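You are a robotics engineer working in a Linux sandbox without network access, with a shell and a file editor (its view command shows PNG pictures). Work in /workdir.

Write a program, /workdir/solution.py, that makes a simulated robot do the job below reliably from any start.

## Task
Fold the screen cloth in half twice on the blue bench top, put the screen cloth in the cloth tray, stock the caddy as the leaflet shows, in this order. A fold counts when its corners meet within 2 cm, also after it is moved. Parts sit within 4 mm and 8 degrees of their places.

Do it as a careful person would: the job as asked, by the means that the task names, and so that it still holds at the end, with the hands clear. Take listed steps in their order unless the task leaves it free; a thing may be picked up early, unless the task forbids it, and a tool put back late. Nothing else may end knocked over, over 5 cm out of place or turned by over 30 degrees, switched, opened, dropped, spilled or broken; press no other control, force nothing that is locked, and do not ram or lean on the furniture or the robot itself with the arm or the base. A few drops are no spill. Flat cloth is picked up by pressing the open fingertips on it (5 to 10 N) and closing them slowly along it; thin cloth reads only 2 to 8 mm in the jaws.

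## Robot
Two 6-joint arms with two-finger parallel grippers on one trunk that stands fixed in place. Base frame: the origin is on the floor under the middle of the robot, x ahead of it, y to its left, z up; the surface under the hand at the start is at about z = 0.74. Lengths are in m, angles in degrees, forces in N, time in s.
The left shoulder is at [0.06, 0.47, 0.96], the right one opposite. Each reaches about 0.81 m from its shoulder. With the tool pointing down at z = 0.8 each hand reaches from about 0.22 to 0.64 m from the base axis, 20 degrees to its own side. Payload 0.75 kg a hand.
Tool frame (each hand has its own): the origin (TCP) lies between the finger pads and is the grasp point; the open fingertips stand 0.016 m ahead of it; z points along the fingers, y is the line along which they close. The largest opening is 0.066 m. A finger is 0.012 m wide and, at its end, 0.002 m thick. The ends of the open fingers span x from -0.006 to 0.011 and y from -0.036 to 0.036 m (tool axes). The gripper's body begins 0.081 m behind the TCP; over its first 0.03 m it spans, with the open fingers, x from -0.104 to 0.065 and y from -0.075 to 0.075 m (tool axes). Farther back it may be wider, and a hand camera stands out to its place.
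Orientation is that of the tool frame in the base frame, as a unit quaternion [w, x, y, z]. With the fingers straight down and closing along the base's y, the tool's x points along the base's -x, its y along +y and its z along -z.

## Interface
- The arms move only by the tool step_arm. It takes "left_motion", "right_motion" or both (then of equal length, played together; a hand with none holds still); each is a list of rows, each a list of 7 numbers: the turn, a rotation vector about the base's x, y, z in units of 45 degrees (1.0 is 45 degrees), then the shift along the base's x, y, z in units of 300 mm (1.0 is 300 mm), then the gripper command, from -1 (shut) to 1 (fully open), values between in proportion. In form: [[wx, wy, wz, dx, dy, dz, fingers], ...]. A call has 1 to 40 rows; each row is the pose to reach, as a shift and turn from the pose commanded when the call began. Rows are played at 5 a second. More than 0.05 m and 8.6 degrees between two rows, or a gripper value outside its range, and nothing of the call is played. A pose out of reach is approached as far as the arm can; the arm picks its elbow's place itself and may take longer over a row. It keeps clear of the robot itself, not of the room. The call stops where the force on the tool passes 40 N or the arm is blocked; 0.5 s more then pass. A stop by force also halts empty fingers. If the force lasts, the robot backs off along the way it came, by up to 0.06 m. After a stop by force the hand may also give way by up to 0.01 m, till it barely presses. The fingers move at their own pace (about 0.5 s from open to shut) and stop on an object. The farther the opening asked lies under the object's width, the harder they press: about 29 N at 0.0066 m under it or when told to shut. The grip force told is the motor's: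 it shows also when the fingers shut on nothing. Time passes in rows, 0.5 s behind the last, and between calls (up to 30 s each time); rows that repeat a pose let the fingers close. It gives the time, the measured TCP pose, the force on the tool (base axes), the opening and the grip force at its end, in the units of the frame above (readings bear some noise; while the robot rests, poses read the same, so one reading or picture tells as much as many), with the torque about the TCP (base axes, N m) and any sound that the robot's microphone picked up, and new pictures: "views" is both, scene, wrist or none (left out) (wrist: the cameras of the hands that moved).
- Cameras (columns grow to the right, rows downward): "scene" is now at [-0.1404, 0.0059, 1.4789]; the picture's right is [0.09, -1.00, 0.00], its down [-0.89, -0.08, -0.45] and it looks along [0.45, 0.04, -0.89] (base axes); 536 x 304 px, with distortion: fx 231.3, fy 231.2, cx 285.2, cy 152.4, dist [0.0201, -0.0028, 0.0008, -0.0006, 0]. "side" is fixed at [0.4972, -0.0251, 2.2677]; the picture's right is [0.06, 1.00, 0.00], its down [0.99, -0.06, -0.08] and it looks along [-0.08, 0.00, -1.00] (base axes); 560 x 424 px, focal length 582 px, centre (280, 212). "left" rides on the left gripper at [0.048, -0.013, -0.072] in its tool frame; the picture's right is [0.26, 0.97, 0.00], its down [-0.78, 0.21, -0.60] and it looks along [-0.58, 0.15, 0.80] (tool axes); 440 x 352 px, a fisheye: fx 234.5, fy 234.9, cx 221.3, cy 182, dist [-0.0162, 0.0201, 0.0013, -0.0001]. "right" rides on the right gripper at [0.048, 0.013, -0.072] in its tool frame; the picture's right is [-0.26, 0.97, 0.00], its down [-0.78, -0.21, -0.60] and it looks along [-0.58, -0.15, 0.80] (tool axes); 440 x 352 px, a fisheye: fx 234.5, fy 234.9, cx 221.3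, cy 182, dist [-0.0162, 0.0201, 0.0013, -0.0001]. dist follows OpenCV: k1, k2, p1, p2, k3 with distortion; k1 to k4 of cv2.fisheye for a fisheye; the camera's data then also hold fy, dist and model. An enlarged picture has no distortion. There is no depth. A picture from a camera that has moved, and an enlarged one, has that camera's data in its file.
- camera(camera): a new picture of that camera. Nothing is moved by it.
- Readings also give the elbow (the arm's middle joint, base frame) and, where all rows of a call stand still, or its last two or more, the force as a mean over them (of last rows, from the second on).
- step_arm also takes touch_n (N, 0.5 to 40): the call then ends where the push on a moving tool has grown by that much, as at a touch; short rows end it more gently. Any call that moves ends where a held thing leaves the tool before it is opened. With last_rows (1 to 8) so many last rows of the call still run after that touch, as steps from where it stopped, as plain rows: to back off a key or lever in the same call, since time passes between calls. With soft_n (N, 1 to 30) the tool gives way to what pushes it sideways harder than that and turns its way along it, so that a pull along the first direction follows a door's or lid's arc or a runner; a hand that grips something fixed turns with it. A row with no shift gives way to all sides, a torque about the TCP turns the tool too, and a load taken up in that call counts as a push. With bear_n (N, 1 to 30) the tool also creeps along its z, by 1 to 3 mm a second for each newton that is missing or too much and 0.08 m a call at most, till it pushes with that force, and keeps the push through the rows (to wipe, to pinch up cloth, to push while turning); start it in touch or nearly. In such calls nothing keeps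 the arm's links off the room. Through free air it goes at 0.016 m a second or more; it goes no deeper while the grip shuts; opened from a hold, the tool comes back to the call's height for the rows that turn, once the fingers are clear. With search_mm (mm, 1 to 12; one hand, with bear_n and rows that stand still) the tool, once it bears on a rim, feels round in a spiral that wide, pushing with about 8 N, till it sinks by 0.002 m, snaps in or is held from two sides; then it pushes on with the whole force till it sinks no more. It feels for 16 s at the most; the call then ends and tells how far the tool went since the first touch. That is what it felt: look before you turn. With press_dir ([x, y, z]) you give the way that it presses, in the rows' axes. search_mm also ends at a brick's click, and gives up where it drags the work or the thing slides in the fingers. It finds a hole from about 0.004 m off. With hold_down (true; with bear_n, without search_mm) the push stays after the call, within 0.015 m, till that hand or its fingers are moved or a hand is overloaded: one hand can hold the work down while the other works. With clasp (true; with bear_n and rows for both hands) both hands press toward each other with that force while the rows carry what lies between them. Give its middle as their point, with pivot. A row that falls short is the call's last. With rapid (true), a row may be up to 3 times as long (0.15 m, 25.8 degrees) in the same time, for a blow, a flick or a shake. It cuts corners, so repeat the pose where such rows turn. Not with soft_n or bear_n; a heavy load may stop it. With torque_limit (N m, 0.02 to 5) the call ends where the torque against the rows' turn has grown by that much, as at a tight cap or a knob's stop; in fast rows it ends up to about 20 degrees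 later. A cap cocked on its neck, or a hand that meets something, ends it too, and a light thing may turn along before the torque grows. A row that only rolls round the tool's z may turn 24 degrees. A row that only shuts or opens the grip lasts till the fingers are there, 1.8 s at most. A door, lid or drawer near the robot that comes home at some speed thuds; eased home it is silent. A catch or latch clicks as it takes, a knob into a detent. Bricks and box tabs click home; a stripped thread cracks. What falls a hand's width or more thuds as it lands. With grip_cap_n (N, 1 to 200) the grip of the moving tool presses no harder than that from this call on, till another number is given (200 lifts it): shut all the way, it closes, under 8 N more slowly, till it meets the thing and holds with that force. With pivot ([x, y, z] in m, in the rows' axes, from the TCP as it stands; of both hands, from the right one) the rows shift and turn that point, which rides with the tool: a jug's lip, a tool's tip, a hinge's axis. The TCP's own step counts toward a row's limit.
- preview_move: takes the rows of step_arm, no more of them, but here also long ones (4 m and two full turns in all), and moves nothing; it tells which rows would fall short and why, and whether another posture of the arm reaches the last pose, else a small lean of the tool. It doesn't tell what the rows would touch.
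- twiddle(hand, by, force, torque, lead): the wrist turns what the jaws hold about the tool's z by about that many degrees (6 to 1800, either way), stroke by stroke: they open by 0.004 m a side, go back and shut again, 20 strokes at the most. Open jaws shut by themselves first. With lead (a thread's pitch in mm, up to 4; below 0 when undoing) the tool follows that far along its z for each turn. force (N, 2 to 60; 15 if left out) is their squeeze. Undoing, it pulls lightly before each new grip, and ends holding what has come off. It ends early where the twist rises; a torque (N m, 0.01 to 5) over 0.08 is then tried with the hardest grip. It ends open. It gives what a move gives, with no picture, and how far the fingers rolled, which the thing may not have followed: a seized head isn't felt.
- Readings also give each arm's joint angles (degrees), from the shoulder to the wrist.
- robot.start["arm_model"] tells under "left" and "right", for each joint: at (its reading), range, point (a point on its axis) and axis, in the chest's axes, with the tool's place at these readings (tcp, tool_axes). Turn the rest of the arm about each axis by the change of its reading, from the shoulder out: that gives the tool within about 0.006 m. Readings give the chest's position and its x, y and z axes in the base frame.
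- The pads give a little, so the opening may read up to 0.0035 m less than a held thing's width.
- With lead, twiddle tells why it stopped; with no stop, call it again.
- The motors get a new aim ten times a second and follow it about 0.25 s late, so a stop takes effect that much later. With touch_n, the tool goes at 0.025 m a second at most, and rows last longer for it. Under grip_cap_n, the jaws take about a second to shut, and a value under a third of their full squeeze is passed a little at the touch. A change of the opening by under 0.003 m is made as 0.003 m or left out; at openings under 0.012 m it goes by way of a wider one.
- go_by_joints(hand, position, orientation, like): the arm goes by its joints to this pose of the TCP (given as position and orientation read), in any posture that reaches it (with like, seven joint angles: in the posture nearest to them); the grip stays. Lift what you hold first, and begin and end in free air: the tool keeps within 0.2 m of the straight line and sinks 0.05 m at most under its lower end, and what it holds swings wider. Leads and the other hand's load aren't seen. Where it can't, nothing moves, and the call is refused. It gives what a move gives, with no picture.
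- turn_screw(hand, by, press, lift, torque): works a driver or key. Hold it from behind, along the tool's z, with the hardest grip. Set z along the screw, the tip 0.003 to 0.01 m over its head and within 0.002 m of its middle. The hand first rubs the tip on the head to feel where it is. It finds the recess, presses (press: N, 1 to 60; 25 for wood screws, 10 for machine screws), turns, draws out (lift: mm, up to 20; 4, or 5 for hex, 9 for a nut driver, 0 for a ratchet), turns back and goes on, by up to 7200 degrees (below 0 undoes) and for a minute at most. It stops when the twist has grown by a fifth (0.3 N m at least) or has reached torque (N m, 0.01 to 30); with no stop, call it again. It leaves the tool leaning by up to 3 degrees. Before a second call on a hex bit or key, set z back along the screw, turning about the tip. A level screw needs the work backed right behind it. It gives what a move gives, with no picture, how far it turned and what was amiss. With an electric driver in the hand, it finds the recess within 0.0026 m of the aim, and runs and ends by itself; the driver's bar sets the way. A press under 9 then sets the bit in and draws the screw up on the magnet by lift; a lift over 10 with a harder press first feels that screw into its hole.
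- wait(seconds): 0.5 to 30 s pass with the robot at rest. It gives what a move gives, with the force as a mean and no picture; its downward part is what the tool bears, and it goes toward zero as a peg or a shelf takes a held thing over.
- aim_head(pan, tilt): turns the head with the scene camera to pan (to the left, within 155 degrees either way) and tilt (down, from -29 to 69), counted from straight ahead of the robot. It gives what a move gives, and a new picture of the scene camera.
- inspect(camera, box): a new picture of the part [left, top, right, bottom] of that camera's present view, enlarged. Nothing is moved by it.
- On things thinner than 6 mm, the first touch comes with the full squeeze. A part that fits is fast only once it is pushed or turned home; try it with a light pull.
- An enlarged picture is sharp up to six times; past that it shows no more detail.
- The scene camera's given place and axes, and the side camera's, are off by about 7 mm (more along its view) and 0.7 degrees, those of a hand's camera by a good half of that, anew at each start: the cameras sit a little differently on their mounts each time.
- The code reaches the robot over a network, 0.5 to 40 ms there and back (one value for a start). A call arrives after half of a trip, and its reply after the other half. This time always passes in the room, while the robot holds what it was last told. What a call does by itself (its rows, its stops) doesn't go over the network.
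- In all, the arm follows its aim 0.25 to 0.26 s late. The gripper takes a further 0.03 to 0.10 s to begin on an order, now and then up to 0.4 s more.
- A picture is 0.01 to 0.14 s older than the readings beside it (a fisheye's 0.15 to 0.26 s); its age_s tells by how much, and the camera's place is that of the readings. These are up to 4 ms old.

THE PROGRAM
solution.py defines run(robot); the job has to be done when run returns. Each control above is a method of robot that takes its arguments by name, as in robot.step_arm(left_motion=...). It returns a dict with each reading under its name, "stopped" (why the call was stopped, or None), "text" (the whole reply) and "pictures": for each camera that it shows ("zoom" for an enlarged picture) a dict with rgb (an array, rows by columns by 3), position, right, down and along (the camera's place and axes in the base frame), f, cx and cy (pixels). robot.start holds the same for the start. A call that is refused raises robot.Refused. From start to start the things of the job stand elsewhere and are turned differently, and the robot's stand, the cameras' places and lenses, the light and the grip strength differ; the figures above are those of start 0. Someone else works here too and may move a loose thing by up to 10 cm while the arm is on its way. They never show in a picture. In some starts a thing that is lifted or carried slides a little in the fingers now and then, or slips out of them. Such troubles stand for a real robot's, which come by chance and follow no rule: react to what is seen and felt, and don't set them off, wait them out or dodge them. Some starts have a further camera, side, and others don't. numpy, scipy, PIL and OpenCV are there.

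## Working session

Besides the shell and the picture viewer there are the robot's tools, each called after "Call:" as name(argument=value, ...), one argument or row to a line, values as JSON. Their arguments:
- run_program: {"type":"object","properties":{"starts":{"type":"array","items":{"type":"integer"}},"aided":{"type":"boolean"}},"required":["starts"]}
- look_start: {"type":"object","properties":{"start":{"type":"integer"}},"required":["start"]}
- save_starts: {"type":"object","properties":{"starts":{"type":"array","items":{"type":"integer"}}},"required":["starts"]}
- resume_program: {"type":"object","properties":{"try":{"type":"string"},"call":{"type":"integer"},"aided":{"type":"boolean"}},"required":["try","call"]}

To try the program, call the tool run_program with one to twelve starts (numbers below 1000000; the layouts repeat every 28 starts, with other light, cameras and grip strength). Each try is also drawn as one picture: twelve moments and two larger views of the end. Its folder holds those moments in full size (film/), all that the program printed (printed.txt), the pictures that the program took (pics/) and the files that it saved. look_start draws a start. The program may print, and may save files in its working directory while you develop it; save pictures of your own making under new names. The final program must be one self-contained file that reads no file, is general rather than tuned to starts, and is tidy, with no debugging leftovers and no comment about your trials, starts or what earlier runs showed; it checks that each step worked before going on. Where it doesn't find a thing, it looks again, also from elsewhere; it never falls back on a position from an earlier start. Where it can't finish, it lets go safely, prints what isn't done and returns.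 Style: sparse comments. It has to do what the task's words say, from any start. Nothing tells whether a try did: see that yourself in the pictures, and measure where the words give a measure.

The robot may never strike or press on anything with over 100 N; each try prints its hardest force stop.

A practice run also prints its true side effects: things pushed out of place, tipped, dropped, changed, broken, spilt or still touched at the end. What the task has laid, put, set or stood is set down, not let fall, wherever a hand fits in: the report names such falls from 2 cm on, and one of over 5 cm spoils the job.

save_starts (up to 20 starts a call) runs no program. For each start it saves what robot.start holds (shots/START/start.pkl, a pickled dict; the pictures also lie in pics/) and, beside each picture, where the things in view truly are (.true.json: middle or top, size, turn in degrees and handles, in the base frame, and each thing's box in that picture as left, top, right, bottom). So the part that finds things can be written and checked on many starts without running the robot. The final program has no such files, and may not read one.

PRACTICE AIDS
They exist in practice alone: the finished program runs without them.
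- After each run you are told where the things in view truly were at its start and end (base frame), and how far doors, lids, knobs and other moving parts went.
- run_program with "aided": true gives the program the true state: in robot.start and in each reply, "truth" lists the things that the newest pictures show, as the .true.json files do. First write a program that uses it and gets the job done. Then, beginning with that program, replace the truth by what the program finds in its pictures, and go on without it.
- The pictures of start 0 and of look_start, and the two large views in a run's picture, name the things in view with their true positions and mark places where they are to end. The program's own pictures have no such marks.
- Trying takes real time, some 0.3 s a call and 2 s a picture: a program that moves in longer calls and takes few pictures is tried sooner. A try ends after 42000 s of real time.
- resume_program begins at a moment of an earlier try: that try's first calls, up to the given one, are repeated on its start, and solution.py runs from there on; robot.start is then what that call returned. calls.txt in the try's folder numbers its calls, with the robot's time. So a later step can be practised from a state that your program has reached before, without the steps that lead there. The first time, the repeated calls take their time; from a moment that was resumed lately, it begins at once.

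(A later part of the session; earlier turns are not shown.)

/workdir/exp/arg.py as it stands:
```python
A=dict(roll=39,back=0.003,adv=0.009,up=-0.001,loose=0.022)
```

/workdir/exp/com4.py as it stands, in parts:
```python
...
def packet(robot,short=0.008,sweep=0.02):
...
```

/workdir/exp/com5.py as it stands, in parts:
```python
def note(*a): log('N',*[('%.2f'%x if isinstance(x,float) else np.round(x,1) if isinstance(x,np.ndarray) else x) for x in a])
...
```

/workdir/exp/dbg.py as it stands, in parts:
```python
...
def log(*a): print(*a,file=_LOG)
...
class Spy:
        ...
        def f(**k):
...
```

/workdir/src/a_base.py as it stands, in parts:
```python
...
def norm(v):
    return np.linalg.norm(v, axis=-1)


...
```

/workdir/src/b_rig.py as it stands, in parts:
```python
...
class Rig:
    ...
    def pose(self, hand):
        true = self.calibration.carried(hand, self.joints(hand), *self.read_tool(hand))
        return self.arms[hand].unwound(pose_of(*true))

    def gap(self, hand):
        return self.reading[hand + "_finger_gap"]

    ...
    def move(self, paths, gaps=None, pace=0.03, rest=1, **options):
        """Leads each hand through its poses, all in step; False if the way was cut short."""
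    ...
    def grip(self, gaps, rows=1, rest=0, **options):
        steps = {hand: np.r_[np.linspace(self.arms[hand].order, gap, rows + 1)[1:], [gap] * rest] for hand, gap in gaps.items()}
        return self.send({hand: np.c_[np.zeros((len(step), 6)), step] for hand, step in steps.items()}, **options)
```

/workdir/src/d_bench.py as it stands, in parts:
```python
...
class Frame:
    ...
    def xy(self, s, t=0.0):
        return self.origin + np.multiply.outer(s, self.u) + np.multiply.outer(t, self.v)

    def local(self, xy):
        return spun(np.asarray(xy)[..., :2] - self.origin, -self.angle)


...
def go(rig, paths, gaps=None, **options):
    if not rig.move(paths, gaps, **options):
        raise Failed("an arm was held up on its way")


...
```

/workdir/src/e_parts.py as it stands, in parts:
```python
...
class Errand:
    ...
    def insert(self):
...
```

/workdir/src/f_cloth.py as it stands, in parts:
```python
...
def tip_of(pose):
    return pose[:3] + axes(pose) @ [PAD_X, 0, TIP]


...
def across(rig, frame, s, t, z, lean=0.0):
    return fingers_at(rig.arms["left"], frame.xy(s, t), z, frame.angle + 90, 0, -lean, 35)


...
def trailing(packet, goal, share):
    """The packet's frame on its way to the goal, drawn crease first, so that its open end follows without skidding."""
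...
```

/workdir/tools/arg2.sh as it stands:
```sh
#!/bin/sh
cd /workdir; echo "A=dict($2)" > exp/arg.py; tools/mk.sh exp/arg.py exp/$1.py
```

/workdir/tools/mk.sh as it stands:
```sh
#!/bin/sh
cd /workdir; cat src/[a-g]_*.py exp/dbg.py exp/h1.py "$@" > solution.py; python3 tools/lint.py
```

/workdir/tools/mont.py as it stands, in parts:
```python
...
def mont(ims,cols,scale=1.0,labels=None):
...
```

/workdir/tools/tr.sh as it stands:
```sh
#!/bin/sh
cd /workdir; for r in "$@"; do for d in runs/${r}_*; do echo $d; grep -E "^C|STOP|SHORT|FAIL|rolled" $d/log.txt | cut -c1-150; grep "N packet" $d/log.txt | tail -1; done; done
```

View /workdir/v/a.png

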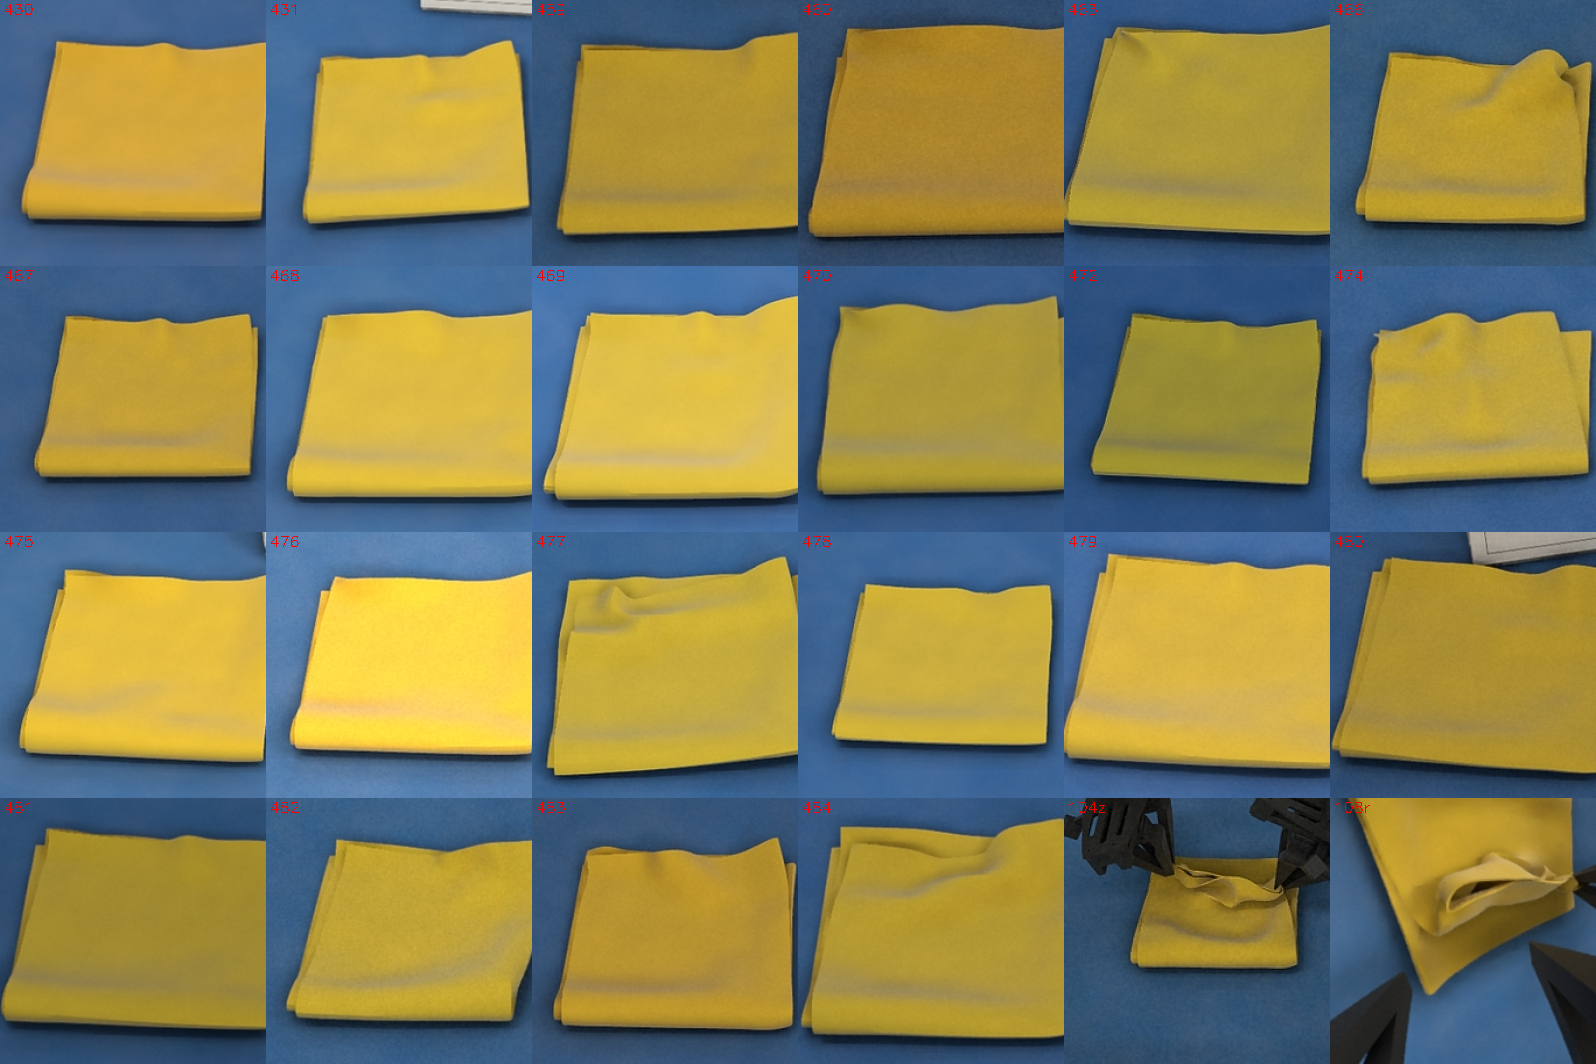

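```bash
cd /workdir && tools/arg2.sh e81 "roll=37,back=0.003,adv=0.007,up=-0.001,loose=0.022"
```

```text
(no output)
```

Call:
resume_program(
  try="238_start431",
  call=114,
  aided=true,
)

```text
start 431: the program ran to its end; ended at 227 s after 30 calls; force stops 0; side effects: none; picture: runs/261_start431/film.png
truly, at the start (base frame, m): screen cloth middle [0.395, 0.195, 0.741], its own corners [[0.235, 0.333, 0.741], [0.256, 0.036, 0.741], [0.554, 0.062, 0.742], [0.531, 0.35, 0.741]], 100% lying open; blue bench top top [0.535, 0.175, 0.74], turned -90.0 degrees; cloth tray inside top [0.385, 0.51, 0.744], turned -90.0 degrees; cleaning caddy middle [0.422, -0.049, 0.754], turned -177.0 degrees; solvent bottle middle [0.464, -0.297, 0.793], turned -41.0 degrees; screen spray middle [0.249, -0.109, 0.794], turned -102.0 degrees; finger cot tube middle [0.285, -0.393, 0.775], turned -169.0 degrees; air blower middle [0.25, -0.183, 0.794], turned -151.0 degrees; swab tube middle [0.261, -0.28, 0.783], turned -174.0 degrees; lens brush middle [0.224, -0.006, 0.78], turned 94.0 degrees; inspection torch middle [0.389, -0.315, 0.782], turned -103.0 degrees; sticker tub middle [0.361, -0.199, 0.769], turned 160.0 degrees; cloth tray middle [0.385, 0.51, 0.752], turned -90.0 degrees; leaflet middle [0.702, -0.071, 0.873], turned -94.0 degrees; pack of surface wipes middle [0.805, 0.375, 0.766], turned -93.0 degrees
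truly, at the end (base frame, m): screen cloth middle [0.392, 0.538, 0.748], its own corners [[0.468, 0.472, 0.746], [0.465, 0.47, 0.757], [0.466, 0.477, 0.761], [0.462, 0.474, 0.745]], 26% lying open; blue bench top top [0.535, 0.175, 0.74], turned -90.0 degrees; cloth tray inside top [0.385, 0.51, 0.744], turned -90.0 degrees; cleaning caddy middle [0.422, -0.049, 0.754], turned -177.0 degrees; solvent bottle middle [0.464, -0.297, 0.793], turned -41.0 degrees; screen spray middle [0.249, -0.109, 0.794], turned -102.0 degrees; finger cot tube middle [0.285, -0.393, 0.775], turned -169.0 degrees; air blower middle [0.25, -0.183, 0.794], turned -151.0 degrees; swab tube middle [0.261, -0.28, 0.783], turned -174.0 degrees; lens brush middle [0.224, -0.006, 0.78], turned 94.0 degrees; inspection torch middle [0.389, -0.315, 0.782], turned -103.0 degrees; sticker tub middle [0.361, -0.199, 0.769], turned 160.0 degrees; cloth tray middle [0.385, 0.51, 0.752], turned -90.0 degrees; red lead middle [0.342, -0.765, 0.742]; red power plug middle [0.49, -0.73, 0.745], turned -90.0 degrees; red usb plug middle [0.488, -0.8, 0.744], turned -90.0 degrees
```

Call:
resume_program(
  try="238_start460",
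  call=112,
  aided=true,
)

```text
start 460: the program ran to its end; ended at 218 s after 30 calls; force stops 0; side effects: none; picture: runs/262_start460/film.png
truly, at the start (base frame, m): screen cloth middle [0.349, 0.152, 0.741], its own corners [[0.192, 0.293, 0.741], [0.207, -0.004, 0.741], [0.505, 0.016, 0.742], [0.488, 0.304, 0.741]], 100% lying open; blue bench top top [0.535, 0.125, 0.74], turned -90.0 degrees; cloth tray inside top [0.385, 0.46, 0.744], turned -90.0 degrees; cleaning caddy middle [0.508, -0.132, 0.754], turned -95.0 degrees; solvent bottle middle [0.233, -0.319, 0.793], turned -108.0 degrees; screen spray middle [0.429, -0.371, 0.794], turned -19.0 degrees; finger cot tube middle [0.327, -0.307, 0.775], turned -68.0 degrees; air blower middle [0.236, -0.238, 0.794], turned 32.0 degrees; swab tube middle [0.372, -0.219, 0.783], turned -176.0 degrees; lens brush middle [0.336, -0.16, 0.78], turned -105.0 degrees; inspection torch middle [0.222, -0.15, 0.782], turned -155.0 degrees; sticker tub middle [0.344, -0.044, 0.769], turned -70.0 degrees; leaflet middle [0.711, -0.135, 0.873], turned -91.0 degrees; cloth tray middle [0.385, 0.46, 0.752], turned -90.0 degrees
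truly, at the end (base frame, m): screen cloth middle [0.384, 0.482, 0.748], its own corners [[0.461, 0.422, 0.746], [0.457, 0.416, 0.758], [0.463, 0.427, 0.755], [0.453, 0.42, 0.745]], 26% lying open; blue bench top top [0.535, 0.125, 0.74], turned -90.0 degrees; cloth tray inside top [0.385, 0.46, 0.744], turned -90.0 degrees; cleaning caddy middle [0.508, -0.132, 0.754], turned -95.0 degrees; solvent bottle middle [0.233, -0.319, 0.793], turned -108.0 degrees; screen spray middle [0.429, -0.371, 0.794], turned -19.0 degrees; finger cot tube middle [0.327, -0.307, 0.775], turned -68.0 degrees; air blower middle [0.236, -0.238, 0.794], turned 32.0 degrees; swab tube middle [0.372, -0.219, 0.783], turned -176.0 degrees; lens brush middle [0.336, -0.16, 0.78], turned -105.0 degrees; inspection torch middle [0.222, -0.15, 0.782], turned -155.0 degrees; sticker tub middle [0.344, -0.044, 0.769], turned -70.0 degrees; cloth tray middle [0.385, 0.46, 0.752], turned -90.0 degrees; red lead middle [0.342, -0.815, 0.742]; red power plug middle [0.49, -0.78, 0.745], turned -90.0 degrees; red usb plug middle [0.488, -0.85, 0.744], turned -90.0 degrees
```

Call:
resume_program(
  try="241_start484",
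  call=155,
  aided=true,
)

```text
start 484: the program ran to its end; ended at 293 s after 30 calls; force stops 0; side effects: none; picture: runs/263_start484/film.png
truly, at the start (base frame, m): screen cloth middle [0.482, 0.098, 0.741], its own corners [[0.336, 0.251, 0.741], [0.329, -0.047, 0.741], [0.627, -0.049, 0.742], [0.632, 0.239, 0.741]], 99% lying open; blue bench top top [0.585, 0.075, 0.74], turned -90.0 degrees; cloth tray inside top [0.435, 0.41, 0.744], turned -90.0 degrees; cleaning caddy middle [0.576, -0.251, 0.754], turned -91.0 degrees; solvent bottle middle [0.423, -0.086, 0.793], turned 175.0 degrees; screen spray middle [0.421, -0.44, 0.794], turned -120.0 degrees; finger cot tube middle [0.366, -0.113, 0.775], turned -18.0 degrees; air blower middle [0.34, -0.398, 0.794], turned -88.0 degrees; swab tube middle [0.439, -0.245, 0.783], turned -105.0 degrees; lens brush middle [0.369, -0.183, 0.78], turned 39.0 degrees; inspection torch middle [0.273, -0.37, 0.782], turned 85.0 degrees; sticker tub middle [0.3, -0.183, 0.769], turned -180.0 degrees; leaflet middle [0.784, -0.128, 0.873], turned -96.0 degrees
truly, at the end (base frame, m): screen cloth middle [0.444, 0.44, 0.749], its own corners [[0.524, 0.377, 0.745], [0.519, 0.374, 0.761], [0.524, 0.387, 0.754], [0.509, 0.375, 0.746]], 26% lying open; blue bench top top [0.585, 0.075, 0.74], turned -90.0 degrees; cloth tray inside top [0.435, 0.41, 0.744], turned -90.0 degrees; cleaning caddy middle [0.576, -0.251, 0.754], turned -91.0 degrees; solvent bottle middle [0.344, -0.262, 0.793], turned 164.0 degrees; screen spray middle [0.421, -0.44, 0.794], turned -120.0 degrees; finger cot tube middle [0.366, -0.113, 0.775], turned -18.0 degrees; air blower middle [0.34, -0.398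, 0.794], turned -88.0 degrees; swab tube middle [0.439, -0.245, 0.783], turned -105.0 degrees; lens brush middle [0.369, -0.183, 0.78], turned 39.0 degrees; inspection torch middle [0.273, -0.37, 0.782], turned 85.0 degrees; sticker tub middle [0.3, -0.183, 0.769], turned -180.0 degrees; cloth tray middle [0.435, 0.41, 0.752], turned -90.0 degrees; red lead middle [0.392, -0.865, 0.742]; red power plug middle [0.54, -0.83, 0.745], turned -90.0 degrees
```

Call:
resume_program(
  try="241_start483",
  call=118,
  aided=true,
)

```text
start 483: the program ran to its end; ended at 239 s after 30 calls; force stops 0; side effects: none; picture: runs/264_start483/film.png
truly, at the start (base frame, m): screen cloth middle [0.418, 0.014, 0.741], its own corners [[0.25, 0.142, 0.741], [0.289, -0.153, 0.741], [0.584, -0.109, 0.742], [0.545, 0.177, 0.741]], 100% lying open; blue bench top top [0.535, -0.025, 0.74], turned -90.0 degrees; cloth tray inside top [0.385, 0.31, 0.744], turned -90.0 degrees; cleaning caddy middle [0.491, -0.402, 0.754], turned -100.0 degrees; solvent bottle middle [0.251, -0.336, 0.793], turned -157.0 degrees; screen spray middle [0.341, -0.402, 0.794], turned 72.0 degrees; finger cot tube middle [0.331, -0.223, 0.775], turned -139.0 degrees; air blower middle [0.351, -0.326, 0.794], turned -103.0 degrees; swab tube middle [0.206, -0.4, 0.783], turned 161.0 degrees; lens brush middle [0.498, -0.223, 0.78], turned -71.0 degrees; inspection torch middle [0.243, -0.488, 0.782], turned -122.0 degrees; sticker tub middle [0.27, -0.187, 0.769], turned 3.0 degrees; cloth tray middle [0.385, 0.31, 0.752], turned -90.0 degrees; leaflet middle [0.755, -0.314, 0.873], turned -88.0 degrees
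truly, at the end (base frame, m): screen cloth middle [0.386, 0.338, 0.748], its own corners [[0.454, 0.267, 0.747], [0.45, 0.257, 0.753], [0.457, 0.273, 0.758], [0.445, 0.27, 0.745]], 26% lying open; blue bench top top [0.535, -0.025, 0.74], turned -90.0 degrees; cloth tray inside top [0.385, 0.31, 0.744], turned -90.0 degrees; cleaning caddy middle [0.491, -0.402, 0.754], turned -100.0 degrees; solvent bottle middle [0.251, -0.336, 0.793], turned -157.0 degrees; screen spray middle [0.341, -0.402, 0.794], turned 72.0 degrees; finger cot tube middle [0.331, -0.223, 0.775], turned -139.0 degrees; air blower middle [0.351, -0.326, 0.794], turned -103.0 degrees; swab tube middle [0.206, -0.4, 0.783], turned 161.0 degrees; lens brush middle [0.498, -0.223, 0.78], turned -71.0 degrees; inspection torch middle [0.243, -0.488, 0.782], turned -122.0 degrees; sticker tub middle [0.27, -0.187, 0.769], turned 3.0 degrees; cloth tray middle [0.385, 0.31, 0.752], turned -90.0 degrees
```

Call:
resume_program(
  try="241_start477",
  call=138,
  aided=true,
)

```text
start 477: the program ran to its end; ended at 251 s after 30 calls; force stops 0; side effects: none; picture: runs/265_start477/film.png
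truly, at the start (base frame, m): screen cloth middle [0.454, 0.068, 0.741], its own corners [[0.282, 0.191, 0.741], [0.33, -0.103, 0.741], [0.624, -0.05, 0.742], [0.576, 0.234, 0.741]], 100% lying open; blue bench top top [0.585, 0.025, 0.74], turned -90.0 degrees; cloth tray inside top [0.435, 0.36, 0.744], turned -90.0 degrees; cleaning caddy middle [0.59, -0.249, 0.754], turned -90.0 degrees; solvent bottle middle [0.393, -0.485, 0.793], turned -72.0 degrees; screen spray middle [0.276, -0.143, 0.794], turned -8.0 degrees; finger cot tube middle [0.443, -0.18, 0.775], turned 6.0 degrees; air blower middle [0.414, -0.249, 0.794], turned -133.0 degrees; swab tube middle [0.472, -0.348, 0.783], turned 159.0 degrees; lens brush middle [0.32, -0.318, 0.78], turned 58.0 degrees; inspection torch middle [0.305, -0.407, 0.782], turned 4.0 degrees; sticker tub middle [0.323, -0.252, 0.769], turned -159.0 degrees; leaflet middle [0.777, -0.223, 0.873], turned -90.0 degrees
truly, at the end (base frame, m): screen cloth middle [0.441, 0.386, 0.748], its own corners [[0.514, 0.317, 0.747], [0.517, 0.321, 0.756], [0.511, 0.323, 0.754], [0.508, 0.321, 0.745]], 26% lying open; blue bench top top [0.585, 0.025, 0.74], turned -90.0 degrees; cloth tray inside top [0.435, 0.36, 0.744], turned -90.0 degrees; cleaning caddy middle [0.59, -0.249, 0.754], turned -90.0 degrees; solvent bottle middle [0.393, -0.485, 0.793], turned -72.0 degrees; screen spray middle [0.276, -0.143, 0.794], turned -8.0 degrees; finger cot tube middle [0.443, -0.18, 0.775], turned 6.0 degrees; air blower middle [0.414, -0.249, 0.794], turned -133.0 degrees; swab tube middle [0.472, -0.348, 0.783], turned 159.0 degrees; lens brush middle [0.32, -0.318, 0.78], turned 58.0 degrees; inspection torch middle [0.305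, -0.407, 0.782], turned 4.0 degrees; sticker tub middle [0.323, -0.252, 0.769], turned -159.0 degrees; cloth tray middle [0.435, 0.36, 0.752], turned -90.0 degrees; red lead middle [0.392, -0.915, 0.742]
```

```bash
cd /workdir && tools/tr.sh 261 262 263 264 265 | grep -v rolled
```

```text
runs/261_start431
C land #12 (2 9 1) (7 4 12) (1 3 15) max 15 top 21 c3 (67 64 0) 
C hold #19 (3 7 1) (8 2 11) (-1 3 15) max 15 top 40 c3 (68 64 0) [-54.1   8.2] 6.2
C down #22 (2 6 1) (4 3 12) (0 4 16) max 16 top 44 c3 (50 77 4) 3.5
C first #29 (2 6 1) (4 3 12) (-3 4 16) max 17 top 24 c3 (50 77 4) 
N packet #29 [-18.7   8.5] [160.9 158. ] 1.9
runs/262_start460
C land #12 (-3 10 1) (12 4 11) (9 2 11) max 19 top 21 c3 (64 65 0) 
STOP call 16 stopped in row 3 (left hand): the held thing left the tool; the commanded pose is now the measured one
C hold #19 (-3 10 1) (10 4 13) (0 8 11) max 19 top 28 c3 (64 65 0) [-52.4   5.9] 8.7
C down #22 (-1 8 1) (4 4 14) (-6 10 10) max 15 top 38 c3 (56 69 4) 4.8
C first #29 (-2 8 1) (4 4 13) (-7 10 10) max 16 top 30 c3 (54 69 4) 
N packet #29 [-11.1   1.3] [163.4 159. ] 4.4
runs/263_start484
C land #12 (-3 17 -1) (2 10 12) (-7 3 7) max 17 top 27 c3 (74 57 1) 
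C hold #19 (-3 17 -1) (3 10 13) (-9 9 8) max 17 top 34 c3 (74 57 1) [-51.    7.6] 4.7
C down #22 (-1 14 -1) (1 9 15) (-12 14 9) max 21 top 48 c3 (51 76 5) 3.4
C first #29 (-0 15 -1) (2 10 15) (-10 16 8) max 21 top 30 c3 (74 54 5) 
N packet #29 [-19.   12.4] [161.3 152. ] 7.0
runs/264_start483
C land #12 (2 12 2) (13 9 5) (3 8 11) max 17 top 25 c3 (63 60 0) 
STOP call 18 stopped in row 3 (left hand): the held thing left the tool; the commanded pose is now the measured one
C hold #19 (3 11 2) (13 8 6) (1 10 12) max 16 top 28 c3 (63 60 0) [-54.9   6.8] 8.6
C down #22 (2 9 2) (13 4 7) (1 10 13) max 16 top 45 c3 (53 61 4) 3.4
C first #29 (3 9 2) (13 5 8) (-3 12 13) max 18 top 25 c3 (52 61 4) 
N packet #29 [-17.4   2.5] [160.  159.2] -3.7
runs/265_start477
C land #12 (2 9 1) (-4 11 11) (-14 4 6) max 17 top 19 c3 (73 61 0) 
C hold #19 (3 7 1) (-3 9 11) (-11 4 6) max 15 top 32 c3 (72 60 0) [-52.2   5.8] 6.1
C down #22 (3 5 2) (-1 8 11) (-1 1 10) max 14 top 45 c3 (53 73 4) 3.7
C first #29 (4 6 2) (-0 9 11) (-2 3 9) max 14 top 19 c3 (53 73 4) 
N packet #29 [-14.7   3.1] [159.9 153.8] 2.6
```

```bash
cd /workdir; cat >> exp/e81.py <<'E'
def draw_packet(rig, packet, goal):
    hold = packet.local(tip_of(rig.pose("left")))-[A.get('short',0.008),0]
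    note("cloth", packet, "hold", hold, rig.gap("left") * 1000)
    frames = [trailing(packet, goal, share) for share in np.linspace(0, 1, 21)]
    gone = np.cumsum(norm(np.diff([f.xy(*hold) for f in frames], axis=0)))
    heights = np.minimum(np.interp(gone, [0, 0.015, 0.04, 0.1, 0.2], [0.008, 0.025, 0.037, 0.046, 0.052]),
                         np.interp(gone[-1] - gone, [0, 0.04, 0.08], [0.021, 0.043, 0.052]))
    poses = [across(rig, f, hold[0] + 0.4 * max(0, z - 0.02), hold[1], z, min(38, 12 + 1200 * way)) for f, way, z in zip(frames[1:], gone, heights)]
    a=0
    for b in (1,3,6,9,12,15,18,20):
        rig.move({"left": poses[a:b]}, pace=0.012); a=b
        note("cloth", frames[b], "w%d"%(gone[b-1]*1000), rig.gap("left") * 1000)
    rig.grip({"left": 0.02}, rows=2, rest=1, grip_cap_n=200)
    go(rig, {"left": [across(rig, goal, hold[0] - s, hold[1], z, 38) for s, z in ((0.022, 0.028), (0.035, 0.07))]}, {"left": 0.036}, pace=0.008)
    return goal
E
tools/arg2.sh e81 "roll=37,back=0.003,adv=0.007,up=-0.001,loose=0.022,short=0"
```

```text
(no output)
```

Call:
resume_program(
  try="241_start484",
  call=155,
  aided=true,
)

```text
start 484: the program ran to its end; ended at 299 s after 43 calls; force stops 0; side effects: none; picture: runs/266_start484/film.png
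truly, at the start (base frame, m): screen cloth middle [0.482, 0.098, 0.741], its own corners [[0.336, 0.251, 0.741], [0.329, -0.047, 0.741], [0.627, -0.049, 0.742], [0.632, 0.239, 0.741]], 99% lying open; blue bench top top [0.585, 0.075, 0.74], turned -90.0 degrees; cloth tray inside top [0.435, 0.41, 0.744], turned -90.0 degrees; cleaning caddy middle [0.576, -0.251, 0.754], turned -91.0 degrees; solvent bottle middle [0.423, -0.086, 0.793], turned 175.0 degrees; screen spray middle [0.421, -0.44, 0.794], turned -120.0 degrees; finger cot tube middle [0.366, -0.113, 0.775], turned -18.0 degrees; air blower middle [0.34, -0.398, 0.794], turned -88.0 degrees; swab tube middle [0.439, -0.245, 0.783], turned -105.0 degrees; lens brush middle [0.369, -0.183, 0.78], turned 39.0 degrees; inspection torch middle [0.273, -0.37, 0.782], turned 85.0 degrees; sticker tub middle [0.3, -0.183, 0.769], turned -180.0 degrees; leaflet middle [0.784, -0.128, 0.873], turned -96.0 degrees
truly, at the end (base frame, m): screen cloth middle [0.441, 0.439, 0.748], its own corners [[0.517, 0.371, 0.745], [0.511, 0.368, 0.759], [0.519, 0.382, 0.754], [0.504, 0.371, 0.745]], 26% lying open; blue bench top top [0.585, 0.075, 0.74], turned -90.0 degrees; cloth tray inside top [0.435, 0.41, 0.744], turned -90.0 degrees; cleaning caddy middle [0.576, -0.251, 0.754], turned -91.0 degrees; solvent bottle middle [0.344, -0.262, 0.793], turned 164.0 degrees; screen spray middle [0.421, -0.44, 0.794], turned -120.0 degrees; finger cot tube middle [0.366, -0.113, 0.775], turned -18.0 degrees; air blower middle [0.34, -0.398, 0.794], turned -88.0 degrees; swab tube middle [0.439, -0.245, 0.783], turned -105.0 degrees; lens brush middle [0.369, -0.183, 0.78], turned 39.0 degrees; inspection torch middle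 [0.273, -0.37, 0.782], turned 85.0 degrees; sticker tub middle [0.3, -0.183, 0.769], turned -180.0 degrees; cloth tray middle [0.435, 0.41, 0.752], turned -90.0 degrees; red lead middle [0.392, -0.865, 0.742]; red power plug middle [0.54, -0.83, 0.745], turned -90.0 degrees
```

Call:
resume_program(
  try="238_start466",
  call=132,
  aided=true,
)

```text
start 466: the program ran to its end; ended at 267 s after 42 calls; force stops 0; side effects: none; picture: runs/267_start466/film.png
truly, at the start (base frame, m): screen cloth middle [0.49, 0.107, 0.741], its own corners [[0.336, 0.251, 0.741], [0.345, -0.047, 0.741], [0.644, -0.032, 0.742], [0.632, 0.256, 0.741]], 100% lying open; blue bench top top [0.585, 0.075, 0.74], turned -90.0 degrees; cloth tray inside top [0.435, 0.41, 0.744], turned -90.0 degrees; cleaning caddy middle [0.569, -0.259, 0.754], turned -99.0 degrees; solvent bottle middle [0.334, -0.463, 0.793], turned -127.0 degrees; screen spray middle [0.4, -0.434, 0.794], turned -120.0 degrees; finger cot tube middle [0.354, -0.286, 0.775], turned -148.0 degrees; air blower middle [0.296, -0.357, 0.794], turned 49.0 degrees; swab tube middle [0.342, -0.114, 0.783], turned -29.0 degrees; lens brush middle [0.455, -0.205, 0.78], turned 36.0 degrees; inspection torch middle [0.454, -0.121, 0.782], turned -91.0 degrees; sticker tub middle [0.39, -0.174, 0.769], turned -39.0 degrees; leaflet middle [0.784, -0.171, 0.873], turned -87.0 degrees
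truly, at the end (base frame, m): screen cloth middle [0.443, 0.431, 0.748], its own corners [[0.518, 0.365, 0.746], [0.521, 0.366, 0.757], [0.527, 0.384, 0.76], [0.508, 0.365, 0.745]], 26% lying open; blue bench top top [0.585, 0.075, 0.74], turned -90.0 degrees; cloth tray inside top [0.435, 0.41, 0.744], turned -90.0 degrees; cleaning caddy middle [0.569, -0.259, 0.754], turned -99.0 degrees; solvent bottle middle [0.334, -0.463, 0.793], turned -127.0 degrees; screen spray middle [0.4, -0.434, 0.794], turned -120.0 degrees; finger cot tube middle [0.354, -0.286, 0.775], turned -148.0 degrees; air blower middle [0.296, -0.357, 0.794], turned 49.0 degrees; swab tube middle [0.342, -0.114, 0.783], turned -29.0 degrees; lens brush middle [0.455, -0.205, 0.78], turned 36.0 degrees; inspection torch middle [0.304, -0.194, 0.782], turned -83.0 degrees; sticker tub middle [0.39, -0.174, 0.769], turned -39.0 degrees; cloth tray middle [0.435, 0.41, 0.752], turned -90.0 degrees; red lead middle [0.392, -0.865, 0.742]; red power plug middle [0.54, -0.83, 0.745], turned -90.0 degrees
```

```bash
cd /workdir && tools/tr.sh 266 267 | grep -v rolled; python3 - <<'E'
import sys,cv2,glob,re
sys.path.insert(0,'tools'); from mont import mont
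ims=[];lab=[]
for d in sorted(glob.glob('runs/266_*')+glob.glob('runs/267_*')):
    for w,n in re.findall(r'C w(\d+) #(\d+)',open(d+'/log.txt').read()):
        i=cv2.imread(d+'/s_%03dz.png'%(int(n)+1)); h,w_=i.shape[:2]; ims.append(cv2.resize(i[h//8:7*h//8,w_//2-h//2:w_//2+h//2],(360,270),interpolation=cv2.INTER_AREA)); lab.append(d[-3:]+' '+w)
cv2.imwrite('v/a.png',mont(ims,4,1.0,lab))
E
```

```text
runs/266_start484
C land #12 (-3 17 -1) (2 10 12) (-7 3 7) max 17 top 27 c3 (74 57 1) 
C hold #19 (-3 17 -1) (3 10 13) (-7 5 7) max 17 top 31 c3 (74 57 1) [-53.1   8. ] 8.1
C w17 #21 (-3 16 -1) (0 9 13) (-12 13 8) max 20 top 49 c3 (56 68 1) 3.4
C w53 #23 (-3 16 -1) (2 9 13) (-11 14 8) max 19 top 57 c3 (53 64 1) 3.4
C w112 #25 (-1 17 -1) (3 10 13) (-9 15 8) max 19 top 70 c3 (60 56 1) 3.4
C w171 #27 (-1 17 -1) (3 9 13) (-8 14 7) max 18 top 72 c3 (59 56 1) 3.4
C w224 #29 (-2 16 -1) (1 9 13) (-9 14 7) max 18 top 76 c3 (60 59 1) 3.4
C w278 #31 (-3 16 0) (6 9 8) (-7 14 9) max 18 top 76 c3 (59 63 0) 3.4
C w343 #33 (-1 14 0) (3 8 14) (-6 13 10) max 17 top 66 c3 (51 70 4) 3.4
C w394 #35 (-0 14 0) (2 8 14) (-6 13 10) max 17 top 47 c3 (57 69 4) 3.4
C first #42 (-0 13 0) (3 7 14) (-11 15 9) max 21 top 28 c3 (52 70 4) 
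N packet #42 [-17.9   8.6] [159.8 152.9] 3.4
runs/267_start466
C land #11 (-1 11 1) (4 9 12) (-2 7 15) max 17 top 35 c3 (70 62 0) 
C hold #18 (-1 11 1) (5 9 12) (-3 8 15) max 17 top 36 c3 (70 62 0) [-46.8   6.1] 6.0
C w17 #20 (-1 11 1) (1 12 12) (-14 15 16) max 26 top 48 c3 (58 69 0) 3.4
C w54 #22 (-1 11 1) (2 12 12) (-14 17 16) max 27 top 67 c3 (53 62 0) 3.4
C w112 #24 (1 11 1) (4 11 12) (-10 20 15) max 27 top 70 c3 (63 51 0) 3.4
C w166 #26 (1 11 1) (3 12 12) (-11 19 15) max 27 top 72 c3 (61 55 0) 3.4
C w216 #28 (0 11 1) (4 12 12) (-11 19 15) max 27 top 76 c3 (57 60 0) 3.2
C w272 #30 (0 11 0) (3 14 6) (-9 19 13) max 25 top 77 c3 (59 65 0) 3.2
C w339 #32 (0 10 1) (0 13 12) (-15 18 14) max 27 top 67 c3 (53 70 4) 3.2
C w390 #34 (-1 11 1) (-2 13 12) (-20 19 15) max 31 top 50 c3 (59 72 4) 3.2
C first #41 (0 10 1) (-1 13 12) (-19 19 15) max 31 top 23 c3 (58 73 4) 
N packet #41 [-9.1 12.4] [162.6 154.8] 7.9
```

View /workdir/v/a.png

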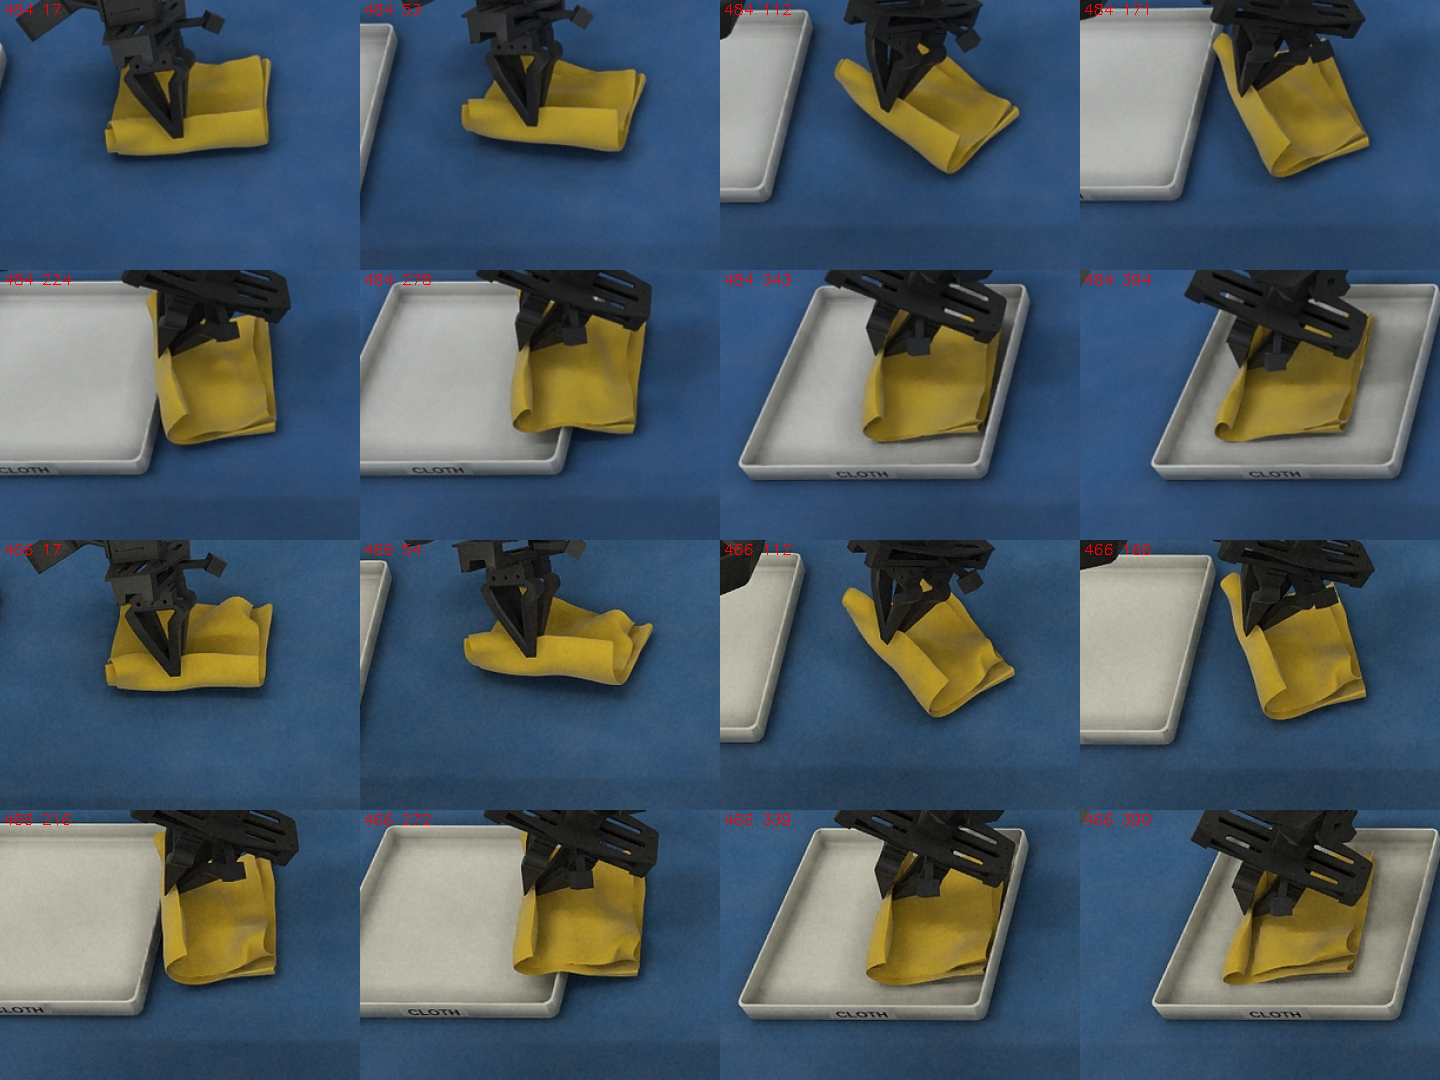

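```bash
cd /workdir && ls && wc -l src/*.py && cat tools/final.py && cat tools/mk.sh && cat tools/arg2.sh
```

```text
exp
old
pics
runs
shots
sol_209.py
sol_251.py
solution.py
src
start0
tools
v
  170 src/a_base.py
  284 src/b_rig.py
   53 src/c_room.py
  119 src/c_see.py
  250 src/c_things.py
  186 src/d_bench.py
  221 src/e_parts.py
  533 src/f_cloth.py
   51 src/g_run.py
 1867 total
import glob,re,sys
src=''.join(open(f).read() for f in sorted(glob.glob('/workdir/src/[a-g]_*.py')))
src=''.join(l for l in src.splitlines(True) if not re.match(r'\s*note\(',l))
open(sys.argv[1] if len(sys.argv)>1 else '/workdir/solution.py','w').write(src)
#!/bin/sh
cd /workdir; cat src/[a-g]_*.py exp/dbg.py exp/h1.py "$@" > solution.py; python3 tools/lint.py
#!/bin/sh
cd /workdir; echo "A=dict($2)" > exp/arg.py; tools/mk.sh exp/arg.py exp/$1.py
```

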